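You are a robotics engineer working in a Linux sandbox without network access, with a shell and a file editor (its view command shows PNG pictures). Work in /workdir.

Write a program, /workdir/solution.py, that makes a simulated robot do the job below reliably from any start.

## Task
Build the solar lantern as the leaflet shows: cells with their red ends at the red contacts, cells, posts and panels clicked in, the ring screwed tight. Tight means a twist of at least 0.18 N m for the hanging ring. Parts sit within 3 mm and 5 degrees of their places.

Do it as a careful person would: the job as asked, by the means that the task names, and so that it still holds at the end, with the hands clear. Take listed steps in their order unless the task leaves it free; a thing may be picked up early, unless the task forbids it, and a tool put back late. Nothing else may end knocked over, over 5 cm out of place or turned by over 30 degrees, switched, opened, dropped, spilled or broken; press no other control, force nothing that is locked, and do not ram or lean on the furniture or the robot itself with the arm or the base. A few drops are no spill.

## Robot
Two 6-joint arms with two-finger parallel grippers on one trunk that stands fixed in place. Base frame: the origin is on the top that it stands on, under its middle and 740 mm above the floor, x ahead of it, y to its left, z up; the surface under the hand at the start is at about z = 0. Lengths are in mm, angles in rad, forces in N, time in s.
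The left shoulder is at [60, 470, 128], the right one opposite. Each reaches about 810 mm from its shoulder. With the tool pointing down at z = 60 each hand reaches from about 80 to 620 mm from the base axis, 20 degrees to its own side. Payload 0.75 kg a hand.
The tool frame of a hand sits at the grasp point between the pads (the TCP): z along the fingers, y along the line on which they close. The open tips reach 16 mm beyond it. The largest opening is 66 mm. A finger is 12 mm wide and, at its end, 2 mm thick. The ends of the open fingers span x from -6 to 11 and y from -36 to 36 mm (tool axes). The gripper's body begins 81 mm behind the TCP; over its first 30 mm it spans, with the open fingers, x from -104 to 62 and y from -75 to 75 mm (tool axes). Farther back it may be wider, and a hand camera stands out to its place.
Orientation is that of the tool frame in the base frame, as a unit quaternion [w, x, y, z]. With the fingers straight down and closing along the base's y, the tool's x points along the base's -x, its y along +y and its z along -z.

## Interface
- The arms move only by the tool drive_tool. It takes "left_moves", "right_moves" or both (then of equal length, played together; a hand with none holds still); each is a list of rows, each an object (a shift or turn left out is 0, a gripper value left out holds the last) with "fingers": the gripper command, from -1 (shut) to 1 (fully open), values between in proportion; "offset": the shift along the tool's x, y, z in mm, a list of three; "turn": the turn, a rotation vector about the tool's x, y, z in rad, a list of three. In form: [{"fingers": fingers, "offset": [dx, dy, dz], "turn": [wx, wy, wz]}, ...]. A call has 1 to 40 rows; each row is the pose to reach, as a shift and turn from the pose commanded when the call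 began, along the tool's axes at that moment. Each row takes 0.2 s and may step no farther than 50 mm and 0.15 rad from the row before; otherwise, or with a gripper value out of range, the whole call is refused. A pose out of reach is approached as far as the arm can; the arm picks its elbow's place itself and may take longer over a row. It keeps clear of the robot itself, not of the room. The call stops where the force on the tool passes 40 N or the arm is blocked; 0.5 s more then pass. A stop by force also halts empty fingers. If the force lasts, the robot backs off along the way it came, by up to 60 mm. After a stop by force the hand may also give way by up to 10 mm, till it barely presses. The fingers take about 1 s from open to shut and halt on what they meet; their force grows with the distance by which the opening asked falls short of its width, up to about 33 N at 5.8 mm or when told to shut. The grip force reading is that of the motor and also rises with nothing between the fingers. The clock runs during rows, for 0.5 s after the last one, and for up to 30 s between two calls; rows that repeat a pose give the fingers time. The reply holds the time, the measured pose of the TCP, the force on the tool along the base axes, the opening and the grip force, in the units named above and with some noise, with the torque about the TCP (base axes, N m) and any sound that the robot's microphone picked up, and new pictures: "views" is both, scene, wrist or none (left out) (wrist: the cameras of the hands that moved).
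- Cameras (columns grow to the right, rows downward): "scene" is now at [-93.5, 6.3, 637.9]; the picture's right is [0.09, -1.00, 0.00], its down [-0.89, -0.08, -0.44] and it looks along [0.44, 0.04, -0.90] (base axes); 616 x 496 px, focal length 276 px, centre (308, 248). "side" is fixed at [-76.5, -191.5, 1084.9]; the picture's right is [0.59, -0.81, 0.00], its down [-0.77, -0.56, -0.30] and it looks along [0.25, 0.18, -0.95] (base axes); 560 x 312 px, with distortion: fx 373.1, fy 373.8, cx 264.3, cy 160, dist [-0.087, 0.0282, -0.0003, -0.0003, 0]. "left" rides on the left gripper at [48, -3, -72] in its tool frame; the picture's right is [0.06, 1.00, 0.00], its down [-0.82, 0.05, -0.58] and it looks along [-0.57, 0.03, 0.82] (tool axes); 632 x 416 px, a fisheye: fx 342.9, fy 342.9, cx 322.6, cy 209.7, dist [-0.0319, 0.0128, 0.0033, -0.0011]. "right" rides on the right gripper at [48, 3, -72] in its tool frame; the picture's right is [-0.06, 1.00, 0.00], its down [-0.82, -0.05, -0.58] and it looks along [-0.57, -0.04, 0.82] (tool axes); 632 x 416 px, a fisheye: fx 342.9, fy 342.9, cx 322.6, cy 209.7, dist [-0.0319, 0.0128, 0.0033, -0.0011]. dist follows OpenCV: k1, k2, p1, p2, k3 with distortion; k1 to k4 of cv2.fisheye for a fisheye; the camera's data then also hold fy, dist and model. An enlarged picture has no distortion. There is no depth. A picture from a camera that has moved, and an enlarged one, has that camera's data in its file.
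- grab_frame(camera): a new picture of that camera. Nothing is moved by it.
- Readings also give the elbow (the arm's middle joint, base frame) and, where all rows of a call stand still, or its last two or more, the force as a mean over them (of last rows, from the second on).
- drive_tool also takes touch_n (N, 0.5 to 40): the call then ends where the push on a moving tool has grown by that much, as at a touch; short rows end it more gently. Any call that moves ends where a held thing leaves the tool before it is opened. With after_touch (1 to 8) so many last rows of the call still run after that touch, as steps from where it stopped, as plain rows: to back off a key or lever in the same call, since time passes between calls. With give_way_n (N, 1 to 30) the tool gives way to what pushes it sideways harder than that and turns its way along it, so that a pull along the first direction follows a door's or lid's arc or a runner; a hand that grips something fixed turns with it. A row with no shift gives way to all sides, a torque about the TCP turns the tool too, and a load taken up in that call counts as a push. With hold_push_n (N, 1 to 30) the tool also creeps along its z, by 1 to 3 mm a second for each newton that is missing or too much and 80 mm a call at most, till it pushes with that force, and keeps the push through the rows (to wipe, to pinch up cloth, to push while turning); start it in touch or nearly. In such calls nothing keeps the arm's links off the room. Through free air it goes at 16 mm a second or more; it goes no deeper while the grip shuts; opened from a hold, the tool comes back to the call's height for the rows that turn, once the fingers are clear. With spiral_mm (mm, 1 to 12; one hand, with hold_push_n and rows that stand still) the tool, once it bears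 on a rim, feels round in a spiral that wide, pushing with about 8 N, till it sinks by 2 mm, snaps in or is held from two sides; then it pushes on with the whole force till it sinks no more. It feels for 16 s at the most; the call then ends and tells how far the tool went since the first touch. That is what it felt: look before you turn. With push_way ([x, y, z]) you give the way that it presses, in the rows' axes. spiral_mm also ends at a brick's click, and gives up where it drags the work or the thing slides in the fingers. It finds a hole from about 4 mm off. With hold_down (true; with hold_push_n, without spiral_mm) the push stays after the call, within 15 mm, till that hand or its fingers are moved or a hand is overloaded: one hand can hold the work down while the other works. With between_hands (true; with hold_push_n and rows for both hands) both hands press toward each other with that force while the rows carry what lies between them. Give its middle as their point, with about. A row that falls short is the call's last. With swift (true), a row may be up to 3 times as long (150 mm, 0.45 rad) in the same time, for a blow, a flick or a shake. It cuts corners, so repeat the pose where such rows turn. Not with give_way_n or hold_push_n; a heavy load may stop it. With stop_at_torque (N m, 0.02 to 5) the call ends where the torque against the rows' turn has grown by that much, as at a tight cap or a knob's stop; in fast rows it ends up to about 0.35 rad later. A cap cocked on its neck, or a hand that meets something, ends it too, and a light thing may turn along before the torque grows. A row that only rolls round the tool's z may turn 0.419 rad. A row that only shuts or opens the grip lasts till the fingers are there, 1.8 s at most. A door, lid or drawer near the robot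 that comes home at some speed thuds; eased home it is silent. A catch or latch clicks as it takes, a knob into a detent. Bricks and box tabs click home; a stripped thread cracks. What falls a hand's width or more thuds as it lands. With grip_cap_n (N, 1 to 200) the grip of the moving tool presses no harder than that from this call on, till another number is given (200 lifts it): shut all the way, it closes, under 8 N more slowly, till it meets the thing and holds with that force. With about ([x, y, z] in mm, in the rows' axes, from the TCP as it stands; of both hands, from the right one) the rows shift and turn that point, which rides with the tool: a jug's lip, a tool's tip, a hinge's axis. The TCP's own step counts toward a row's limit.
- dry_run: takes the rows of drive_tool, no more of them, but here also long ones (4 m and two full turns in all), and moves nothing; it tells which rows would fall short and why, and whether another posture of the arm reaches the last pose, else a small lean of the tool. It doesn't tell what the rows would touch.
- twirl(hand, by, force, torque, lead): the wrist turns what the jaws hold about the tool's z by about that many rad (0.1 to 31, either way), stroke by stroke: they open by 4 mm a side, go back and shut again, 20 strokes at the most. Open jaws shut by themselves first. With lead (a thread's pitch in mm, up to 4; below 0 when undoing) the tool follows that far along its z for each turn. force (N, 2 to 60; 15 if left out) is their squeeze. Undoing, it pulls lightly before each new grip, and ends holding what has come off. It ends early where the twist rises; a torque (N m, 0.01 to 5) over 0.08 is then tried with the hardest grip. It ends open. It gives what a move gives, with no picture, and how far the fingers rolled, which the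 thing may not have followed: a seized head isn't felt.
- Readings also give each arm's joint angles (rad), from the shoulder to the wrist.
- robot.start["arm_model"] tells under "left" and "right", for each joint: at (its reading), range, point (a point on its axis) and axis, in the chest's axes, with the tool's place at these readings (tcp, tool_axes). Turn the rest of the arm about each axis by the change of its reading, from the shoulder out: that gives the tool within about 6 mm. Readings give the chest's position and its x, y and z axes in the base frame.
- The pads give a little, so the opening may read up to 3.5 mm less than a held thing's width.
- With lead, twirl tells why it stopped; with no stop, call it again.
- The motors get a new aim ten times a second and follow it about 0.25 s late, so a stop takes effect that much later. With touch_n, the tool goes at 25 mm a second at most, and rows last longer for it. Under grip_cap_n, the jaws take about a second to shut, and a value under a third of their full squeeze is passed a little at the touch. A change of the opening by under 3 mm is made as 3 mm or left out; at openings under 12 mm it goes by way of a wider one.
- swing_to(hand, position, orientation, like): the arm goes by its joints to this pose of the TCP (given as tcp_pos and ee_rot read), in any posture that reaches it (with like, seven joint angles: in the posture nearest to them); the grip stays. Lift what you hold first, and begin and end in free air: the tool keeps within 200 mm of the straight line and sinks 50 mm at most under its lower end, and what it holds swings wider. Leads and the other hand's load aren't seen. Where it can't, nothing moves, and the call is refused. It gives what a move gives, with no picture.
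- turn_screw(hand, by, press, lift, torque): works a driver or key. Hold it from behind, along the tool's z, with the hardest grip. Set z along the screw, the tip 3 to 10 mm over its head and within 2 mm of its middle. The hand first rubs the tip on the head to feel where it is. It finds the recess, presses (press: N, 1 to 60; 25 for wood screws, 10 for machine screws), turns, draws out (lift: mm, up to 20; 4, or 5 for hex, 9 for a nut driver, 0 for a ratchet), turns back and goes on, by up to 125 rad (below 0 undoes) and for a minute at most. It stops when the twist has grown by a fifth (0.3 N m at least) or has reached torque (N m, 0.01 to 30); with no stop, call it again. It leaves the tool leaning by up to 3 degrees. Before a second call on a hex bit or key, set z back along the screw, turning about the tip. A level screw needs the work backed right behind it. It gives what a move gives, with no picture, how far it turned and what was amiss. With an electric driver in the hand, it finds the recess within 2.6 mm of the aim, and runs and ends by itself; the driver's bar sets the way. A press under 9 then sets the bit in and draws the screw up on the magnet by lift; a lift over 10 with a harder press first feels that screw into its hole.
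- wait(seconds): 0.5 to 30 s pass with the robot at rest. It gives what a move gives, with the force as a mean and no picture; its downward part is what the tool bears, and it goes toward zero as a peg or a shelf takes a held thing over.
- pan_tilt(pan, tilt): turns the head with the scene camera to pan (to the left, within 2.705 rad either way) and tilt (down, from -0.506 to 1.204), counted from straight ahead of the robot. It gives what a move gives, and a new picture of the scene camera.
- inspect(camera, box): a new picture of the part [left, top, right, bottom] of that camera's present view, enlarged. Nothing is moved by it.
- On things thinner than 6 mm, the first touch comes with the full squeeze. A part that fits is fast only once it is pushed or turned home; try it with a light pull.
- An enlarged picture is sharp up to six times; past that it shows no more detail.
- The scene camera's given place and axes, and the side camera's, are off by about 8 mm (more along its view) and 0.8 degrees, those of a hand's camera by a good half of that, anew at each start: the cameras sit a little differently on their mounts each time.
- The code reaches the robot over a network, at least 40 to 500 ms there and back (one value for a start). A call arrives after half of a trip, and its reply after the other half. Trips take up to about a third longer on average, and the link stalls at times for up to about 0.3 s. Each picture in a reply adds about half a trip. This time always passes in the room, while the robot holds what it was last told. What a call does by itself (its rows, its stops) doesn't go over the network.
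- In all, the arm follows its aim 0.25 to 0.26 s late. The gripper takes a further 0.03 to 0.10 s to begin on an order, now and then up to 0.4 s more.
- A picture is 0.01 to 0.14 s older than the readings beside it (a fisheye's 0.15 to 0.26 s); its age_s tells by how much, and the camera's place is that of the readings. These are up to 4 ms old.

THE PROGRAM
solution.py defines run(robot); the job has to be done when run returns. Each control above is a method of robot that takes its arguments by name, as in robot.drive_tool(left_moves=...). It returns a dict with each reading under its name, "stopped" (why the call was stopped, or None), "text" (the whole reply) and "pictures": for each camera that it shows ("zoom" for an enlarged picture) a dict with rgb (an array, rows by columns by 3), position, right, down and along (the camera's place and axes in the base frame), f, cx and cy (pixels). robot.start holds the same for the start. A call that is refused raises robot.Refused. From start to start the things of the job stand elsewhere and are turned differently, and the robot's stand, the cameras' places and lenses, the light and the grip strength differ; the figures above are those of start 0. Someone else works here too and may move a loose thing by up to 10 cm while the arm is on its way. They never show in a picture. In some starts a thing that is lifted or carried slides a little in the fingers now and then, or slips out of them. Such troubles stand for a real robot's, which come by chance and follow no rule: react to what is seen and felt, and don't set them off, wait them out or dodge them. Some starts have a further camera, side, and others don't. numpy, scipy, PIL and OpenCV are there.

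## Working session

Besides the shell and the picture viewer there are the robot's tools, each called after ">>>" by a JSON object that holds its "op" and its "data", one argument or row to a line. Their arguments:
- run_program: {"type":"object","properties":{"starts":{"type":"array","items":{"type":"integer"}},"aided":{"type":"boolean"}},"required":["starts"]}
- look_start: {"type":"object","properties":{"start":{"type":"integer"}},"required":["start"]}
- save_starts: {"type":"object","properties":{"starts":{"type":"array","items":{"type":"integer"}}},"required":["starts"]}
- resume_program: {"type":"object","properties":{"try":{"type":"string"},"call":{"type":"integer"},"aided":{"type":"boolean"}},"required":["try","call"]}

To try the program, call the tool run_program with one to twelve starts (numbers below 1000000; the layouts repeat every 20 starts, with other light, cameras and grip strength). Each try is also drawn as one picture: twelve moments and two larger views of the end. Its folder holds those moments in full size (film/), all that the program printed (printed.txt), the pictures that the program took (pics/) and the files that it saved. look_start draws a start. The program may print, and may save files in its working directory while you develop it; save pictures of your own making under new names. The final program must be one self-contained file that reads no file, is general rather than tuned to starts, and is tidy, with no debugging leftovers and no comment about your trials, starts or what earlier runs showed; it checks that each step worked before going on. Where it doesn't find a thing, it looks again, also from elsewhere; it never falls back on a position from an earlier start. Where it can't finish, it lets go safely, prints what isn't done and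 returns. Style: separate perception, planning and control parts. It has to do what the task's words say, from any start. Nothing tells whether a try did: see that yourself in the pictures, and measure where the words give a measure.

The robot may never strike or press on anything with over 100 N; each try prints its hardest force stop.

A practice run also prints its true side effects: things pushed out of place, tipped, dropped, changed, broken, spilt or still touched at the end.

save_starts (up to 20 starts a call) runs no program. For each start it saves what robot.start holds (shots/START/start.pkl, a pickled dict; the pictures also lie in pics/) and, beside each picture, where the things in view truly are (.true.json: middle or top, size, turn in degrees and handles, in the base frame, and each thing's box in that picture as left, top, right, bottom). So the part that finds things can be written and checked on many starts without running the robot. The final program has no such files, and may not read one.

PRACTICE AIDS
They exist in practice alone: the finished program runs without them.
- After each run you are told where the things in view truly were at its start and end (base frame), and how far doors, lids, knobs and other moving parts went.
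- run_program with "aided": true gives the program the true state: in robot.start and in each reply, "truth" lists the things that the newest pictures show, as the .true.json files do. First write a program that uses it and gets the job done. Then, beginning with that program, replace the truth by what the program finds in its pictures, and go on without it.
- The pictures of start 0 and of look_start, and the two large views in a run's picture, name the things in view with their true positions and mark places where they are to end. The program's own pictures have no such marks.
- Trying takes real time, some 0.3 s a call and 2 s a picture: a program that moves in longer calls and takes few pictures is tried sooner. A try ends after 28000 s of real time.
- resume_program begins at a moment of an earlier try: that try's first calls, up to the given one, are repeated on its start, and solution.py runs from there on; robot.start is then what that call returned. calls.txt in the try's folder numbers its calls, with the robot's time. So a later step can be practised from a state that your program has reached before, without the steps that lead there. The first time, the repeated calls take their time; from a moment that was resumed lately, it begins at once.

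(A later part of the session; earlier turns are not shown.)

>>> {"op": "run_program", "data": {
  "starts": [73,74,75,76,77,78,79,80,81,82,83,84],
  "aided": true
}}

```text
start 73: the program ran to its end; ended at 2747 s after 1496 calls; force stops 0; side effects: none; picture: runs/044_start73/film.png
truly, at the start (base frame, mm): lantern base middle [201.0, 8.0, 80.0], turned -106.0 degrees; lantern deck middle [105.0, -210.0, 22.0], turned -90.0 degrees; led column middle [255.0, -330.0, 36.0], turned -90.0 degrees; mirror cone middle [195.0, -330.0, 15.0], turned -90.0 degrees; wide frosted pane middle [208.0, 335.0, 50.0], turned -87.0 degrees; narrow frosted pane middle [213.0, 225.0, 50.0], turned -87.0 degrees; wide frosted pane middle [268.0, 338.0, 50.0], turned -87.0 degrees; narrow frosted pane middle [273.0, 228.0, 50.0], turned -87.0 degrees; lantern roof middle [230.0, -210.0, 20.0], turned -90.0 degrees; red seal middle [130.0, -330.0, 12.0], turned -90.0 degrees; lantern cell middle [47.0, 327.0, 20.0], turned -87.0 degrees; lantern cell middle [52.0, 217.0, 20.0], turned -87.0 degrees; corner post middle [126.0, 351.0, 55.0], turned -87.0 degrees; corner post middle [128.0, 301.0, 55.0], turned -87.0 degrees; corner post middle [131.0, 251.0, 55.0], turned -87.0 degrees; corner post middle [133.0, 201.0, 55.0], turned -87.0 degrees
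truly, at the end (base frame, mm): lantern base middle [206.0, 27.0, 80.0], turned -107.0 degrees; lantern deck middle [207.0, 26.0, 38.0], turned -107.0 degrees; led column middle [208.0, 26.0, 80.0], turned -153.0 degrees; mirror cone middle [208.0, 26.0, 115.0], turned 75.0 degrees; wide frosted pane middle [241.0, 15.0, 82.0], turned -107.0 degrees; narrow frosted pane middle [178.0, 30.0, 81.0], turned -106.0 degrees; wide frosted pane middle [29.0, -126.0, 15.0], turned 5.0 degrees; narrow frosted pane middle [194.0, -18.0, 82.0], turned -17.0 degrees; lantern roof middle [230.0, -210.0, 20.0], turned -90.0 degrees; red seal middle [130.0, -330.0, 12.0], turned -90.0 degrees; lantern cell middle [188.0, 32.0, 15.0], turned -107.0 degrees; lantern cell middle [228.0, 20.0, 15.0], turned -108.0 degrees; corner post middle [186.0, 81.0, 78.0], turned -104.0 degrees; corner post middle [255.0, 60.0, 78.0], turned -107.0 degrees; corner post middle [159.0, -7.0, 78.0], turned -109.0 degrees; corner post middle [228.0, -28.0, 78.0], turned -107.0 degrees
Step 4: the LED column slipped out of the fingers.
Step 7: the post slipped out of the fingers.
Step 11: the wide pane sticks.
Step 11: the wide pane sticks.
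Step 11: the wide pane sticks.
Step 11: the wide pane sticks.
Step 11: the wide pane sticks.
Step 11: the wide pane sticks.
Step 11: the wide pane is not seen in the fingers.
Step 11: the wide pane slipped out of the fingers.
Step 12: the narrow pane is not where it was seen.
Step 13: there is no way to take the narrow pane to its seat.
Step 13: no narrow pane is to be found.
Step 13: the narrow pane is not where it was seen.
Step 13: the narrow pane is not where it was seen.
Step 13: the narrow pane is not where it was seen.
Step 13: no narrow pane is to be found.
Step 13: no narrow pane is to be found.
Step 13: the narrow pane is not where it was seen.
Step 13: no narrow pane is to be found.
Step 13: there is no way to take the narrow pane to its seat.
done 12 unheard 0

start 74: the program ran to its end; ended at 722 s after 500 calls; force stops 0; side effects: none; picture: runs/044_start74/film.png
truly, at the start (base frame, mm): lantern base middle [211.0, 7.0, 80.0], turned -71.0 degrees; lantern deck middle [105.0, -210.0, 22.0], turned -90.0 degrees; led column middle [255.0, -330.0, 36.0], turned -90.0 degrees; mirror cone middle [195.0, -330.0, 15.0], turned -90.0 degrees; wide frosted pane middle [196.0, 340.0, 50.0], turned -89.0 degrees; narrow frosted pane middle [197.0, 230.0, 50.0], turned -89.0 degrees; wide frosted pane middle [256.0, 341.0, 50.0], turned -89.0 degrees; narrow frosted pane middle [257.0, 231.0, 50.0], turned -89.0 degrees; lantern roof middle [230.0, -210.0, 20.0], turned -90.0 degrees; red seal middle [130.0, -330.0, 12.0], turned -90.0 degrees; lantern cell middle [34.0, 338.0, 20.0], turned -89.0 degrees; lantern cell middle [36.0, 228.0, 20.0], turned -89.0 degrees; corner post middle [114.0, 359.0, 55.0], turned -89.0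 degrees; corner post middle [115.0, 309.0, 55.0], turned -89.0 degrees; corner post middle [115.0, 259.0, 55.0], turned -89.0 degrees; corner post middle [116.0, 209.0, 55.0], turned -89.0 degrees
truly, at the end (base frame, mm): lantern base middle [196.0, 32.0, 80.0], turned -70.0 degrees; lantern deck middle [198.0, 33.0, 38.0], turned 110.0 degrees; led column middle [198.0, 33.0, 80.0], turned 64.0 degrees; mirror cone middle [229.0, -211.0, 38.0], turned -18.0 degrees; wide frosted pane middle [196.0, 340.0, 50.0], turned -89.0 degrees; narrow frosted pane middle [197.0, 230.0, 50.0], turned -89.0 degrees; wide frosted pane middle [256.0, 341.0, 50.0], turned -89.0 degrees; narrow frosted pane middle [257.0, 231.0, 50.0], turned -89.0 degrees; lantern roof middle [230.0, -210.0, 20.0], turned -90.0 degrees; red seal middle [130.0, -330.0, 12.0], turned -90.0 degrees; lantern cell middle [178.0, 25.0, 16.0], turned -70.0 degrees; lantern cell middle [217.0, 39.0, 15.0], turned -71.0 degrees; corner post middle [114.0, 359.0, 55.0], turned -89.0 degrees; corner post middle [115.0, 309.0, 55.0], turned -89.0 degrees; corner post middle [115.0, 259.0, 55.0], turned -89.0 degrees; corner post middle [116.0, 209.0, 55.0], turned -89.0 degrees
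Step 5: the mirror cone slipped out of the fingers.
Step 5: the mirror cone is not where it was seen.
Step 5: the mirror cone is not where it was seen.
Step 5: the mirror cone is not where it was seen.
Step 5: the mirror cone is not where it was seen.
Step 5: the mirror cone is not where it was seen.
Step 5: the mirror cone is not where it was seen.
Step 5: the mirror cone is not where it was seen.
Step 5: the mirror cone is not where it was seen.
Step 5: the mirror cone is not where it was seen.
done 4 unheard 0

start 75: the program ran to its end; ended at 848 s after 526 calls; force stops 0; side effects: none; picture: runs/044_start75/film.png
truly, at the start (base frame, mm): lantern base middle [192.0, 44.0, 80.0], turned -107.0 degrees; lantern deck middle [105.0, -210.0, 22.0], turned -90.0 degrees; led column middle [255.0, -330.0, 36.0], turned -90.0 degrees; mirror cone middle [195.0, -330.0, 15.0], turned -90.0 degrees; wide frosted pane middle [205.0, 338.0, 50.0], turned -91.0 degrees; narrow frosted pane middle [203.0, 228.0, 50.0], turned -91.0 degrees; wide frosted pane middle [265.0, 336.0, 50.0], turned -91.0 degrees; narrow frosted pane middle [263.0, 226.0, 50.0], turned -91.0 degrees; lantern roof middle [230.0, -210.0, 20.0], turned -90.0 degrees; red seal middle [130.0, -330.0, 12.0], turned -90.0 degrees; lantern cell middle [44.0, 342.0, 20.0], turned -91.0 degrees; lantern cell middle [41.0, 232.0, 20.0], turned -91.0 degrees; corner post middle [125.0, 360.0, 55.0], turned -91.0 degrees; corner post middle [123.0, 310.0, 55.0], turned -91.0 degrees; corner post middle [122.0, 260.0, 55.0], turned -91.0 degrees; corner post middle [121.0, 210.0, 55.0], turned -91.0 degrees
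truly, at the end (base frame, mm): lantern base middle [202.0, 24.0, 80.0], turned -108.0 degrees; lantern deck middle [203.0, 24.0, 38.0], turned -108.0 degrees; led column middle [203.0, 25.0, 80.0], turned 162.0 degrees; mirror cone middle [231.0, -174.0, 26.0], turned -142.0 degrees; wide frosted pane middle [205.0, 338.0, 50.0], turned -91.0 degrees; narrow frosted pane middle [203.0, 228.0, 50.0], turned -91.0 degrees; wide frosted pane middle [265.0, 336.0, 50.0], turned -91.0 degrees; narrow frosted pane middle [263.0, 226.0, 50.0], turned -91.0 degrees; lantern roof middle [230.0, -210.0, 20.0], turned -90.0 degrees; red seal middle [130.0, -330.0, 12.0], turned -90.0 degrees; lantern cell middle [183.0, 30.0, 16.0], turned -108.0 degrees; lantern cell middle [223.0, 18.0, 15.0], turned -108.0 degrees; corner post middle [125.0, 360.0, 55.0], turned -91.0 degrees; corner post middle [123.0, 310.0, 55.0], turned -91.0 degrees; corner post middle [122.0, 260.0, 55.0], turned -91.0 degrees; corner post middle [121.0, 210.0, 55.0], turned -91.0 degrees
Step 5: the mirror cone slipped out of the fingers.
Step 5: the mirror cone is not where it was seen.
Step 5: the mirror cone is not where it was seen.
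Step 5: the mirror cone is not where it was seen.
Step 5: there is no way to take the mirror cone to its seat.
Step 5: the mirror cone is not where it was seen.
Step 5: the mirror cone is not where it was seen.
Step 5: the mirror cone is not where it was seen.
Step 5: the mirror cone is not where it was seen.
Step 5: the mirror cone is not where it was seen.
done 4 unheard 0

start 76: the program ran to its end; ended at 2547 s after 1298 calls; force stops 0; side effects: none; picture: runs/044_start76/film.png
truly, at the start (base frame, mm): lantern base middle [233.0, 6.0, 80.0], turned -106.0 degrees; lantern deck middle [105.0, -210.0, 22.0], turned -90.0 degrees; led column middle [255.0, -330.0, 36.0], turned -90.0 degrees; mirror cone middle [195.0, -330.0, 15.0], turned -90.0 degrees; wide frosted pane middle [200.0, 332.0, 50.0], turned -89.0 degrees; narrow frosted pane middle [201.0, 222.0, 50.0], turned -89.0 degrees; wide frosted pane middle [260.0, 333.0, 50.0], turned -89.0 degrees; narrow frosted pane middle [261.0, 223.0, 50.0], turned -89.0 degrees; lantern roof middle [230.0, -210.0, 20.0], turned -90.0 degrees; red seal middle [130.0, -330.0, 12.0], turned -90.0 degrees; lantern cell middle [39.0, 330.0, 20.0], turned -89.0 degrees; lantern cell middle [40.0, 220.0, 20.0], turned -89.0 degrees; corner post middle [119.0, 351.0, 55.0], turned -89.0 degrees; corner post middle [119.0, 301.0, 55.0], turned -89.0 degrees; corner post middle [120.0, 251.0, 55.0], turned -89.0 degrees; corner post middle [120.0, 201.0, 55.0], turned -89.0 degrees
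truly, at the end (base frame, mm): lantern base middle [202.0, 23.0, 80.0], turned -107.0 degrees; lantern deck middle [203.0, 23.0, 38.0], turned -107.0 degrees; led column middle [203.0, 23.0, 80.0], turned -151.0 degrees; mirror cone middle [203.0, 23.0, 115.0], turned 77.0 degrees; wide frosted pane middle [237.0, 13.0, 81.0], turned -107.0 degrees; narrow frosted pane middle [189.0, -21.0, 81.0], turned -16.0 degrees; wide frosted pane middle [168.0, 34.0, 81.0], turned -107.0 degrees; narrow frosted pane middle [216.0, 67.0, 81.0], turned -17.0 degrees; lantern roof middle [202.0, 23.0, 130.0], turned -107.0 degrees; red seal middle [203.0, 23.0, 146.0], turned -120.0 degrees; lantern cell middle [183.0, 29.0, 16.0], turned -107.0 degrees; lantern cell middle [223.0, 17.0, 16.0], turned -107.0 degrees; corner post middle [251.0, 57.0, 78.0], turned -107.0 degrees; corner post middle [182.0, 77.0, 77.0], turned 74.0 degrees; corner post middle [155.0, -11.0, 78.0], turned -17.0 degrees; corner post middle [224.0, -31.0, 77.0], turned -109.0 degrees
Step 4: the LED column slipped out of the fingers.
Step 8: the post slipped out of the fingers.
Step 9: there is no way to take the post to its seat.
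Step 15: the seal slipped out of the fingers.
Step 16: the ring slipped out of the fingers.
Step 16: there is no free route.
Step 16: the arm was at the end of its reach.
Step 17: the grip missed the solar panel.
done 18 unheard 0

start 77: the program ran to its end; ended at 3403 s after 1816 calls; force stops 0; side effects: none; picture: runs/044_start77/film.png
truly, at the start (base frame, mm): lantern base middle [205.0, -22.0, 80.0], turned -93.0 degrees; lantern deck middle [105.0, -210.0, 22.0], turned -90.0 degrees; led column middle [255.0, -330.0, 36.0], turned -90.0 degrees; mirror cone middle [195.0, -330.0, 15.0], turned -90.0 degrees; wide frosted pane middle [201.0, 339.0, 50.0], turned -86.0 degrees; narrow frosted pane middle [208.0, 229.0, 50.0], turned -86.0 degrees; wide frosted pane middle [261.0, 343.0, 50.0], turned -86.0 degrees; narrow frosted pane middle [268.0, 233.0, 50.0], turned -86.0 degrees; lantern roof middle [230.0, -210.0, 20.0], turned -90.0 degrees; red seal middle [130.0, -330.0, 12.0], turned -90.0 degrees; lantern cell middle [40.0, 328.0, 20.0], turned -86.0 degrees; lantern cell middle [47.0, 218.0, 20.0], turned -86.0 degrees; corner post middle [118.0, 353.0, 55.0], turned -86.0 degrees; corner post middle [122.0, 303.0, 55.0], turned -86.0 degrees; corner post middle [125.0, 254.0, 55.0], turned -86.0 degrees; corner post middle [129.0, 204.0, 55.0], turned -86.0 degrees
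truly, at the end (base frame, mm): lantern base middle [204.0, 28.0, 80.0], turned -96.0 degrees; lantern deck middle [205.0, 28.0, 38.0], turned -96.0 degrees; led column middle [205.0, 29.0, 80.0], turned 84.0 degrees; mirror cone middle [205.0, 28.0, 115.0], turned 86.0 degrees; wide frosted pane middle [241.0, 25.0, 81.0], turned -96.0 degrees; narrow frosted pane middle [201.0, -17.0, 81.0], turned -6.0 degrees; wide frosted pane middle [170.0, 32.0, 81.0], turned -96.0 degrees; narrow frosted pane middle [210.0, 74.0, 81.0], turned -6.0 degrees; lantern roof middle [206.0, 28.0, 130.0], turned -96.0 degrees; red seal middle [206.0, 28.0, 146.0], turned 48.0 degrees; lantern cell middle [185.0, 30.0, 16.0], turned -96.0 degrees; lantern cell middle [226.0, 25.0, 16.0], turned -97.0 degrees; corner post middle [174.0, 78.0, 78.0], turned -96.0 degrees; corner post middle [246.0, 70.0, 78.0], turned -96.0 degrees; corner post middle [237.0, -21.0, 78.0], turned -97.0 degrees; corner post middle [165.0, -14.0, 78.0], turned -96.0 degrees
Step 5: the mirror cone is not seen in the fingers.
Step 6: the post slipped out of the fingers.
Step 7: the post doesn't click.
Step 7: the post doesn't click.
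Step 8: the post slipped out of the fingers.
Step 15: the seal slipped out of the fingers.
Step 15: the seal is not where it was seen.
Step 16: the ring slipped out of the fingers.
Step 16: the ring can't be taken as planned.
Step 16: the ring can't be taken as planned.
Step 16: the ring is not seen in the fingers.
Step 16: the ring can't be fitted as it is held.
Step 16: the ring can't be fitted as it is held.
Step 17: the solar panel doesn't click.
done 18 unheard 0

start 78: the program ran to its end; ended at 1754 s after 999 calls; force stops 0; side effects: none; picture: runs/044_start78/film.png
truly, at the start (base frame, mm): lantern base middle [218.0, 17.0, 80.0], turned -72.0 degrees; lantern deck middle [105.0, -210.0, 22.0], turned -90.0 degrees; led column middle [255.0, -330.0, 36.0], turned -90.0 degrees; mirror cone middle [195.0, -330.0, 15.0], turned -90.0 degrees; wide frosted pane middle [203.0, 337.0, 50.0], turned -92.0 degrees; narrow frosted pane middle [199.0, 227.0, 50.0], turned -92.0 degrees; wide frosted pane middle [263.0, 335.0, 50.0], turned -92.0 degrees; narrow frosted pane middle [259.0, 225.0, 50.0], turned -92.0 degrees; lantern roof middle [230.0, -210.0, 20.0], turned -90.0 degrees; red seal middle [130.0, -330.0, 12.0], turned -90.0 degrees; lantern cell middle [42.0, 343.0, 20.0], turned -92.0 degrees; lantern cell middle [38.0, 233.0, 20.0], turned -92.0 degrees; corner post middle [123.0, 360.0, 55.0], turned -92.0 degrees; corner post middle [121.0, 310.0, 55.0], turned -92.0 degrees; corner post middle [119.0, 260.0, 55.0], turned -92.0 degrees; corner post middle [117.0, 210.0, 55.0], turned -92.0 degrees
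truly, at the end (base frame, mm): lantern base middle [207.0, 27.0, 80.0], turned -71.0 degrees; lantern deck middle [208.0, 27.0, 38.0], turned 109.0 degrees; led column middle [208.0, 27.0, 80.0], turned 153.0 degrees; mirror cone middle [208.0, 27.0, 115.0], turned 108.0 degrees; wide frosted pane middle [174.0, 16.0, 82.0], turned -71.0 degrees; narrow frosted pane middle [192.0, 71.0, 82.0], turned -161.0 degrees; wide frosted pane middle [241.0, 39.0, 82.0], turned -71.0 degrees; narrow frosted pane middle [222.0, -16.0, 82.0], turned -161.0 degrees; lantern roof middle [208.0, 28.0, 131.0], turned -71.0 degrees; red seal middle [207.0, 27.0, 146.0], turned 142.0 degrees; lantern cell middle [188.0, 20.0, 16.0], turned -71.0 degrees; lantern cell middle [228.0, 34.0, 16.0], turned -71.0 degrees; corner post middle [159.0, 59.0, 78.0], turned -71.0 degrees; corner post middle [227.0, 83.0, 78.0], turned -73.0 degrees; corner post middle [188.0, -28.0, 78.0], turned -72.0 degrees; corner post middle [256.0, -5.0, 78.0], turned -71.0 degrees
Step 3: the deck slipped out of the fingers.
Step 8: the post slipped out of the fingers.
Step 11: the wide pane doesn't enter.
Step 16: the ring slipped out of the fingers.
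Step 16: the grip missed the ring.
Step 16: the ring is not where it was seen.
Step 16: the ring is not where it was seen.
Step 16: the ring is not where it was seen.
Step 16: the ring is not where it was seen.
Step 16: the ring is not where it was seen.
Step 16: the ring is not where it was seen.
Step 16: the ring is not where it was seen.
Step 16: the ring is not where it was seen.
done 15 unheard 0

start 79: the program ran to its end; ended at 1457 s after 931 calls; force stops 0; side effects: none; picture: runs/044_start79/film.png
truly, at the start (base frame, mm): lantern base middle [215.0, 23.0, 80.0], turned -89.0 degrees; lantern deck middle [105.0, -210.0, 22.0], turned -90.0 degrees; led column middle [255.0, -330.0, 36.0], turned -90.0 degrees; mirror cone middle [195.0, -330.0, 15.0], turned -90.0 degrees; wide frosted pane middle [209.0, 334.0, 50.0], turned -88.0 degrees; narrow frosted pane middle [213.0, 224.0, 50.0], turned -88.0 degrees; wide frosted pane middle [269.0, 336.0, 50.0], turned -88.0 degrees; narrow frosted pane middle [272.0, 226.0, 50.0], turned -88.0 degrees; lantern roof middle [230.0, -210.0, 20.0], turned -90.0 degrees; red seal middle [130.0, -330.0, 12.0], turned -90.0 degrees; lantern cell middle [48.0, 329.0, 20.0], turned -88.0 degrees; lantern cell middle [51.0, 219.0, 20.0], turned -88.0 degrees; corner post middle [127.0, 352.0, 55.0], turned -88.0 degrees; corner post middle [129.0, 302.0, 55.0], turned -88.0 degrees; corner post middle [130.0, 252.0, 55.0], turned -88.0 degrees; corner post middle [132.0, 202.0, 55.0], turned -88.0 degrees
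truly, at the end (base frame, mm): lantern base middle [216.0, 24.0, 80.0], turned -89.0 degrees; lantern deck middle [216.0, 24.0, 38.0], turned -89.0 degrees; led column middle [217.0, 24.0, 80.0], turned 136.0 degrees; mirror cone middle [216.0, 24.0, 115.0], turned 151.0 degrees; wide frosted pane middle [252.0, 25.0, 82.0], turned -89.0 degrees; narrow frosted pane middle [217.0, -22.0, 82.0], turned 1.0 degrees; wide frosted pane middle [181.0, 23.0, 82.0], turned -89.0 degrees; narrow frosted pane middle [216.0, 70.0, 82.0], turned 1.0 degrees; lantern roof middle [217.0, 24.0, 131.0], turned -89.0 degrees; red seal middle [217.0, 23.0, 146.0], turned 63.0 degrees; lantern cell middle [196.0, 23.0, 16.0], turned -89.0 degrees; lantern cell middle [238.0, 24.0, 16.0], turned -90.0 degrees; corner post middle [179.0, 69.0, 78.0], turned -89.0 degrees; corner post middle [251.0, 71.0, 78.0], turned -89.0 degrees; corner post middle [181.0, -23.0, 78.0], turned -89.0 degrees; corner post middle [253.0, -21.0, 78.0], turned -88.0 degrees
Step 2: the cell slipped out of the fingers.
Step 2: the arm was at the end of its reach.
Step 4: the LED column slipped out of the fingers.
Step 14: the roof slipped out of the fingers.
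Step 16: the ring slipped out of the fingers.
Step 16: there is no way to take the ring to its seat.
Step 16: there is no way to take the ring to its seat.
Step 16: there is no way to take the ring to its seat.
Step 16: there is no way to take the ring to its seat.
Step 16: there is no way to take the ring to its seat.
Step 16: there is no way to take the ring to its seat.
Step 16: there is no way to take the ring to its seat.
Step 16: there is no way to take the ring to its seat.
Step 16: there is no way to take the ring to its seat.
done 15 unheard 0

start 80: the program ran to its end; ended at 1933 s after 1174 calls; force stops 0; side effects: none; picture: runs/044_start80/film.png
truly, at the start (base frame, mm): lantern base middle [192.0, -27.0, 80.0], turned -71.0 degrees; lantern deck middle [105.0, -210.0, 22.0], turned -90.0 degrees; led column middle [255.0, -330.0, 36.0], turned -90.0 degrees; mirror cone middle [195.0, -330.0, 15.0], turned -90.0 degrees; wide frosted pane middle [213.0, 332.0, 50.0], turned -89.0 degrees; narrow frosted pane middle [214.0, 222.0, 50.0], turned -89.0 degrees; wide frosted pane middle [273.0, 333.0, 50.0], turned -89.0 degrees; narrow frosted pane middle [274.0, 223.0, 50.0], turned -89.0 degrees; lantern roof middle [230.0, -210.0, 20.0], turned -90.0 degrees; red seal middle [130.0, -330.0, 12.0], turned -90.0 degrees; lantern cell middle [52.0, 330.0, 20.0], turned -89.0 degrees; lantern cell middle [53.0, 220.0, 20.0], turned -89.0 degrees; corner post middle [131.0, 351.0, 55.0], turned -89.0 degrees; corner post middle [132.0, 301.0, 55.0], turned -89.0 degrees; corner post middle [133.0, 251.0, 55.0], turned -89.0 degrees; corner post middle [133.0, 201.0, 55.0], turned -89.0 degrees
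truly, at the end (base frame, mm): lantern base middle [209.0, 24.0, 80.0], turned -82.0 degrees; lantern deck middle [211.0, 25.0, 38.0], turned 98.0 degrees; led column middle [211.0, 24.0, 80.0], turned 53.0 degrees; mirror cone middle [211.0, 25.0, 115.0], turned 71.0 degrees; wide frosted pane middle [246.0, 30.0, 81.0], turned -82.0 degrees; narrow frosted pane middle [217.0, -20.0, 81.0], turned -172.0 degrees; wide frosted pane middle [175.0, 20.0, 81.0], turned -82.0 degrees; narrow frosted pane middle [204.0, 71.0, 81.0], turned -172.0 degrees; lantern roof middle [211.0, 25.0, 130.0], turned -82.0 degrees; red seal middle [210.0, 25.0, 146.0], turned 129.0 degrees; lantern cell middle [190.0, 21.0, 16.0], turned -82.0 degrees; lantern cell middle [231.0, 27.0, 15.0], turned -82.0 degrees; corner post middle [169.0, 65.0, 78.0], turned -82.0 degrees; corner post middle [240.0, 75.0, 78.0], turned -82.0 degrees; corner post middle [182.0, -26.0, 78.0], turned 8.0 degrees; corner post middle [253.0, -16.0, 77.0], turned -82.0 degrees
Step 3: the deck slipped out of the fingers.
Step 7: the post slipped out of the fingers.
Step 14: the roof slipped out of the fingers.
Step 16: the ring slipped out of the fingers.
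done 18 unheard 0

start 81: the program ran to its end; ended at 383 s after 231 calls; force stops 0; side effects: none; picture: runs/044_start81/film.png
truly, at the start (base frame, mm): lantern base middle [227.0, -4.0, 80.0], turned -77.0 degrees; lantern deck middle [105.0, -210.0, 22.0], turned -90.0 degrees; led column middle [255.0, -330.0, 36.0], turned -90.0 degrees; mirror cone middle [195.0, -330.0, 15.0], turned -90.0 degrees; wide frosted pane middle [201.0, 335.0, 50.0], turned -88.0 degrees; narrow frosted pane middle [205.0, 225.0, 50.0], turned -88.0 degrees; wide frosted pane middle [261.0, 337.0, 50.0], turned -88.0 degrees; narrow frosted pane middle [265.0, 227.0, 50.0], turned -88.0 degrees; lantern roof middle [230.0, -210.0, 20.0], turned -90.0 degrees; red seal middle [130.0, -330.0, 12.0], turned -90.0 degrees; lantern cell middle [39.0, 328.0, 20.0], turned -88.0 degrees; lantern cell middle [44.0, 218.0, 20.0], turned -88.0 degrees; corner post middle [118.0, 351.0, 55.0], turned -88.0 degrees; corner post middle [120.0, 301.0, 55.0], turned -88.0 degrees; corner post middle [122.0, 251.0, 55.0], turned -88.0 degrees; corner post middle [124.0, 202.0, 55.0], turned -88.0 degrees
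truly, at the end (base frame, mm): lantern base middle [198.0, 24.0, 80.0], turned -77.0 degrees; lantern deck middle [105.0, -210.0, 22.0], turned -90.0 degrees; led column middle [255.0, -330.0, 36.0], turned -90.0 degrees; mirror cone middle [195.0, -330.0, 15.0], turned -90.0 degrees; wide frosted pane middle [201.0, 335.0, 50.0], turned -88.0 degrees; narrow frosted pane middle [205.0, 225.0, 50.0], turned -88.0 degrees; wide frosted pane middle [261.0, 337.0, 50.0], turned -88.0 degrees; narrow frosted pane middle [265.0, 227.0, 50.0], turned -88.0 degrees; lantern roof middle [230.0, -210.0, 20.0], turned -90.0 degrees; red seal middle [130.0, -330.0, 12.0], turned -90.0 degrees; lantern cell middle [39.0, 328.0, 20.0], turned -88.0 degrees; lantern cell middle [143.0, 91.0, 9.0], turned 13.0 degrees; corner post middle [118.0, 351.0, 55.0], turned -88.0 degrees; corner post middle [120.0, 301.0, 55.0], turned -88.0 degrees; corner post middle [122.0, 251.0, 55.0], turned -88.0 degrees; corner post middle [124.0, 202.0, 55.0], turned -88.0 degrees
Step 1: the cell slipped out of the fingers.
Step 1: there is no way to take the cell to its seat.
Step 1: there is no way to take the cell to its seat.
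Step 1: there is no way to take the cell to its seat.
Step 1: there is no way to take the cell to its seat.
Step 1: there is no way to take the cell to its seat.
Step 1: there is no way to take the cell to its seat.
Step 1: there is no way to take the cell to its seat.
Step 1: there is no way to take the cell to its seat.
Step 1: there is no way to take the cell to its seat.
done 0 unheard 0

start 82: the program ran to its end; ended at 795 s after 456 calls; force stops 0; side effects: none; picture: runs/044_start82/film.png
truly, at the start (base frame, mm): lantern base middle [216.0, 5.0, 80.0], turned -110.0 degrees; lantern deck middle [105.0, -210.0, 22.0], turned -90.0 degrees; led column middle [255.0, -330.0, 36.0], turned -90.0 degrees; mirror cone middle [195.0, -330.0, 15.0], turned -90.0 degrees; wide frosted pane middle [194.0, 336.0, 50.0], turned -90.0 degrees; narrow frosted pane middle [195.0, 226.0, 50.0], turned -90.0 degrees; wide frosted pane middle [254.0, 337.0, 50.0], turned -90.0 degrees; narrow frosted pane middle [255.0, 227.0, 50.0], turned -90.0 degrees; lantern roof middle [230.0, -210.0, 20.0], turned -90.0 degrees; red seal middle [130.0, -330.0, 12.0], turned -90.0 degrees; lantern cell middle [33.0, 335.0, 20.0], turned -90.0 degrees; lantern cell middle [34.0, 225.0, 20.0], turned -90.0 degrees; corner post middle [113.0, 356.0, 55.0], turned -90.0 degrees; corner post middle [113.0, 306.0, 55.0], turned -90.0 degrees; corner post middle [114.0, 256.0, 55.0], turned -90.0 degrees; corner post middle [114.0, 206.0, 55.0], turned -90.0 degrees
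truly, at the end (base frame, mm): lantern base middle [209.0, 31.0, 80.0], turned -110.0 degrees; lantern deck middle [210.0, 30.0, 38.0], turned -110.0 degrees; led column middle [211.0, 31.0, 80.0], turned 70.0 degrees; mirror cone middle [202.0, -286.0, 19.0], turned -109.0 degrees; wide frosted pane middle [194.0, 336.0, 50.0], turned -90.0 degrees; narrow frosted pane middle [195.0, 226.0, 50.0], turned -90.0 degrees; wide frosted pane middle [254.0, 337.0, 50.0], turned -90.0 degrees; narrow frosted pane middle [255.0, 227.0, 50.0], turned -90.0 degrees; lantern roof middle [230.0, -210.0, 20.0], turned -90.0 degrees; red seal middle [130.0, -330.0, 12.0], turned -90.0 degrees; lantern cell middle [191.0, 37.0, 15.0], turned -110.0 degrees; lantern cell middle [230.0, 23.0, 16.0], turned -110.0 degrees; corner post middle [113.0, 356.0, 55.0], turned -90.0 degrees; corner post middle [113.0, 306.0, 55.0], turned -90.0 degrees; corner post middle [114.0, 256.0, 55.0], turned -90.0 degrees; corner post middle [114.0, 206.0, 55.0], turned -90.0 degrees
Step 1: the cell slipped out of the fingers.
Step 3: the deck slipped out of the fingers.
Step 5: the mirror cone slipped out of the fingers.
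Step 5: the mirror cone is not where it was seen.
Step 5: the mirror cone is not where it was seen.
Step 5: the mirror cone is not where it was seen.
Step 5: the mirror cone is not where it was seen.
Step 5: the mirror cone is not where it was seen.
Step 5: the mirror cone is not where it was seen.
Step 5: the mirror cone is not where it was seen.
Step 5: the mirror cone is not where it was seen.
Step 5: the mirror cone is not where it was seen.
done 4 unheard 0

start 83: the program ran to its end; ended at 1730 s after 1058 calls; force stops 0; side effects: none; picture: runs/044_start83/film.png
truly, at the start (base frame, mm): lantern base middle [207.0, 27.0, 80.0], turned -92.0 degrees; lantern deck middle [105.0, -210.0, 22.0], turned -90.0 degrees; led column middle [255.0, -330.0, 36.0], turned -90.0 degrees; mirror cone middle [195.0, -330.0, 15.0], turned -90.0 degrees; wide frosted pane middle [208.0, 331.0, 50.0], turned -91.0 degrees; narrow frosted pane middle [207.0, 221.0, 50.0], turned -91.0 degrees; wide frosted pane middle [268.0, 330.0, 50.0], turned -91.0 degrees; narrow frosted pane middle [267.0, 220.0, 50.0], turned -91.0 degrees; lantern roof middle [230.0, -210.0, 20.0], turned -90.0 degrees; red seal middle [130.0, -330.0, 12.0], turned -90.0 degrees; lantern cell middle [47.0, 333.0, 20.0], turned -91.0 degrees; lantern cell middle [45.0, 223.0, 20.0], turned -91.0 degrees; corner post middle [127.0, 352.0, 55.0], turned -91.0 degrees; corner post middle [126.0, 302.0, 55.0], turned -91.0 degrees; corner post middle [126.0, 252.0, 55.0], turned -91.0 degrees; corner post middle [125.0, 202.0, 55.0], turned -91.0 degrees
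truly, at the end (base frame, mm): lantern base middle [207.0, 28.0, 80.0], turned -93.0 degrees; lantern deck middle [209.0, 28.0, 38.0], turned -93.0 degrees; led column middle [208.0, 28.0, 80.0], turned 85.0 degrees; mirror cone middle [209.0, 28.0, 115.0], turned 90.0 degrees; wide frosted pane middle [244.0, 26.0, 82.0], turned -93.0 degrees; narrow frosted pane middle [211.0, 74.0, 82.0], turned -4.0 degrees; wide frosted pane middle [173.0, 30.0, 82.0], turned -93.0 degrees; narrow frosted pane middle [206.0, -18.0, 82.0], turned -4.0 degrees; lantern roof middle [208.0, 28.0, 131.0], turned -93.0 degrees; red seal middle [209.0, 27.0, 146.0], turned -86.0 degrees; lantern cell middle [188.0, 29.0, 15.0], turned -93.0 degrees; lantern cell middle [230.0, 27.0, 15.0], turned -93.0 degrees; corner post middle [175.0, 76.0, 78.0], turned -93.0 degrees; corner post middle [247.0, 72.0, 78.0], turned -93.0 degrees; corner post middle [170.0, -15.0, 78.0], turned -93.0 degrees; corner post middle [242.0, -20.0, 78.0], turned -93.0 degrees
Step 4: the LED column slipped out of the fingers.
Step 4: the LED column is not where it was seen.
Step 4: the LED column is not where it was seen.
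Step 8: the post slipped out of the fingers.
Step 15: the seal slipped out of the fingers.
Step 16: the ring slipped out of the fingers.
Step 16: the ring can't be taken as planned.
Step 16: there is no way to take the ring to its seat.
Step 16: the ring can't be taken as planned.
Step 16: the arm was at the end of its reach.
Step 16: there is no way to take the ring to its seat.
Step 16: the ring can't be taken as planned.
Step 16: there is no way to take the ring to its seat.
Step 16: there is no way to take the ring to its seat.
Step 16: the ring can't be taken as planned.
done 15 unheard 0

start 84: the program ran to its end; ended at 1645 s after 1040 calls; force stops 0; side effects: none; picture: runs/044_start84/film.png
truly, at the start (base frame, mm): lantern base middle [201.0, -4.0, 80.0], turned -90.0 degrees; lantern deck middle [105.0, -210.0, 22.0], turned -90.0 degrees; led column middle [255.0, -330.0, 36.0], turned -90.0 degrees; mirror cone middle [195.0, -330.0, 15.0], turned -90.0 degrees; wide frosted pane middle [211.0, 337.0, 50.0], turned -88.0 degrees; narrow frosted pane middle [214.0, 227.0, 50.0], turned -88.0 degrees; wide frosted pane middle [271.0, 339.0, 50.0], turned -88.0 degrees; narrow frosted pane middle [274.0, 229.0, 50.0], turned -88.0 degrees; lantern roof middle [230.0, -210.0, 20.0], turned -90.0 degrees; red seal middle [130.0, -330.0, 12.0], turned -90.0 degrees; lantern cell middle [49.0, 332.0, 20.0], turned -88.0 degrees; lantern cell middle [53.0, 222.0, 20.0], turned -88.0 degrees; corner post middle [129.0, 355.0, 55.0], turned -88.0 degrees; corner post middle [130.0, 305.0, 55.0], turned -88.0 degrees; corner post middle [132.0, 255.0, 55.0], turned -88.0 degrees; corner post middle [133.0, 205.0, 55.0], turned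 -88.0 degrees
truly, at the end (base frame, mm): lantern base middle [204.0, 29.0, 80.0], turned -89.0 degrees; lantern deck middle [205.0, 30.0, 38.0], turned 91.0 degrees; led column middle [205.0, 29.0, 80.0], turned 136.0 degrees; mirror cone middle [205.0, 29.0, 115.0], turned 124.0 degrees; wide frosted pane middle [241.0, 31.0, 82.0], turned -89.0 degrees; narrow frosted pane middle [207.0, -16.0, 82.0], turned 1.0 degrees; wide frosted pane middle [169.0, 29.0, 82.0], turned -89.0 degrees; narrow frosted pane middle [204.0, 76.0, 82.0], turned 1.0 degrees; lantern roof middle [205.0, 30.0, 131.0], turned -88.0 degrees; red seal middle [205.0, 30.0, 146.0], turned 153.0 degrees; lantern cell middle [184.0, 29.0, 15.0], turned -89.0 degrees; lantern cell middle [226.0, 30.0, 16.0], turned -89.0 degrees; corner post middle [168.0, 75.0, 78.0], turned -89.0 degrees; corner post middle [240.0, 76.0, 78.0], turned 1.0 degrees; corner post middle [170.0, -17.0, 78.0], turned -88.0 degrees; corner post middle [242.0, -15.0, 78.0], turned -90.0 degrees
Step 3: the deck slipped out of the fingers.
Step 8: the post slipped out of the fingers.
Step 8: the post is not where it was seen.
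Step 15: the seal slipped out of the fingers.
Step 16: the ring slipped out of the fingers.
Step 16: there is no way to take the ring to its seat.
Step 16: there is no way to take the ring to its seat.
Step 16: there is no way to take the ring to its seat.
Step 16: there is no way to take the ring to its seat.
Step 16: there is no way to take the ring to its seat.
Step 16: there is no way to take the ring to its seat.
Step 16: there is no way to take the ring to its seat.
Step 16: there is no way to take the ring to its seat.
Step 16: there is no way to take the ring to its seat.
done 15 unheard 0
```

```bash
cd /workdir && ls && wc -l src/*.py
```

```text
base0.py
build.py
dev.py
ds
e1.py
e2.py
e3.py
e4.py
e5.py
e6.py
ed.py
f.sh
jl.py
lg.sh
log.txt
mont.py
off.py
old
ov.py
p0.txt
p1.txt
pic.py
pics
runs
shots
solution.py
src
src_bak_036
src_bak_037
src_bak_038
src_bak_039
src_bak_042
start0
t_60.py
t_a.py
t_body.py
t_cal.py
t_col.py
t_col2.py
t_col3.py
t_cs.py
t_dim.py
t_f2.py
t_f3.py
t_f4.py
t_find.py
t_finger.py
t_grip.py
t_j.py
t_l.py
t_leaf.py
t_ly.py
t_m.py
t_mod.py
t_n.py
t_pl2.py
t_pl3.py
t_pl4.py
t_plan.py
t_route.py
t_se.py
t_sl.py
t_st.py
t_tip.py
t_tr.py
t_tw.py
t_why.py
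v
x_body.py
x_cal.py
x_drop.py
x_job.py
x_t.py
x_tiles.py
z_dev.py
   223 src/a_geom.py
   240 src/b_kit.py
   383 src/c_track.py
   261 src/d_find.py
   453 src/e_kin.py
   219 src/f_arm.py
   325 src/g_bench.py
   424 src/h_job.py
  2528 total
```

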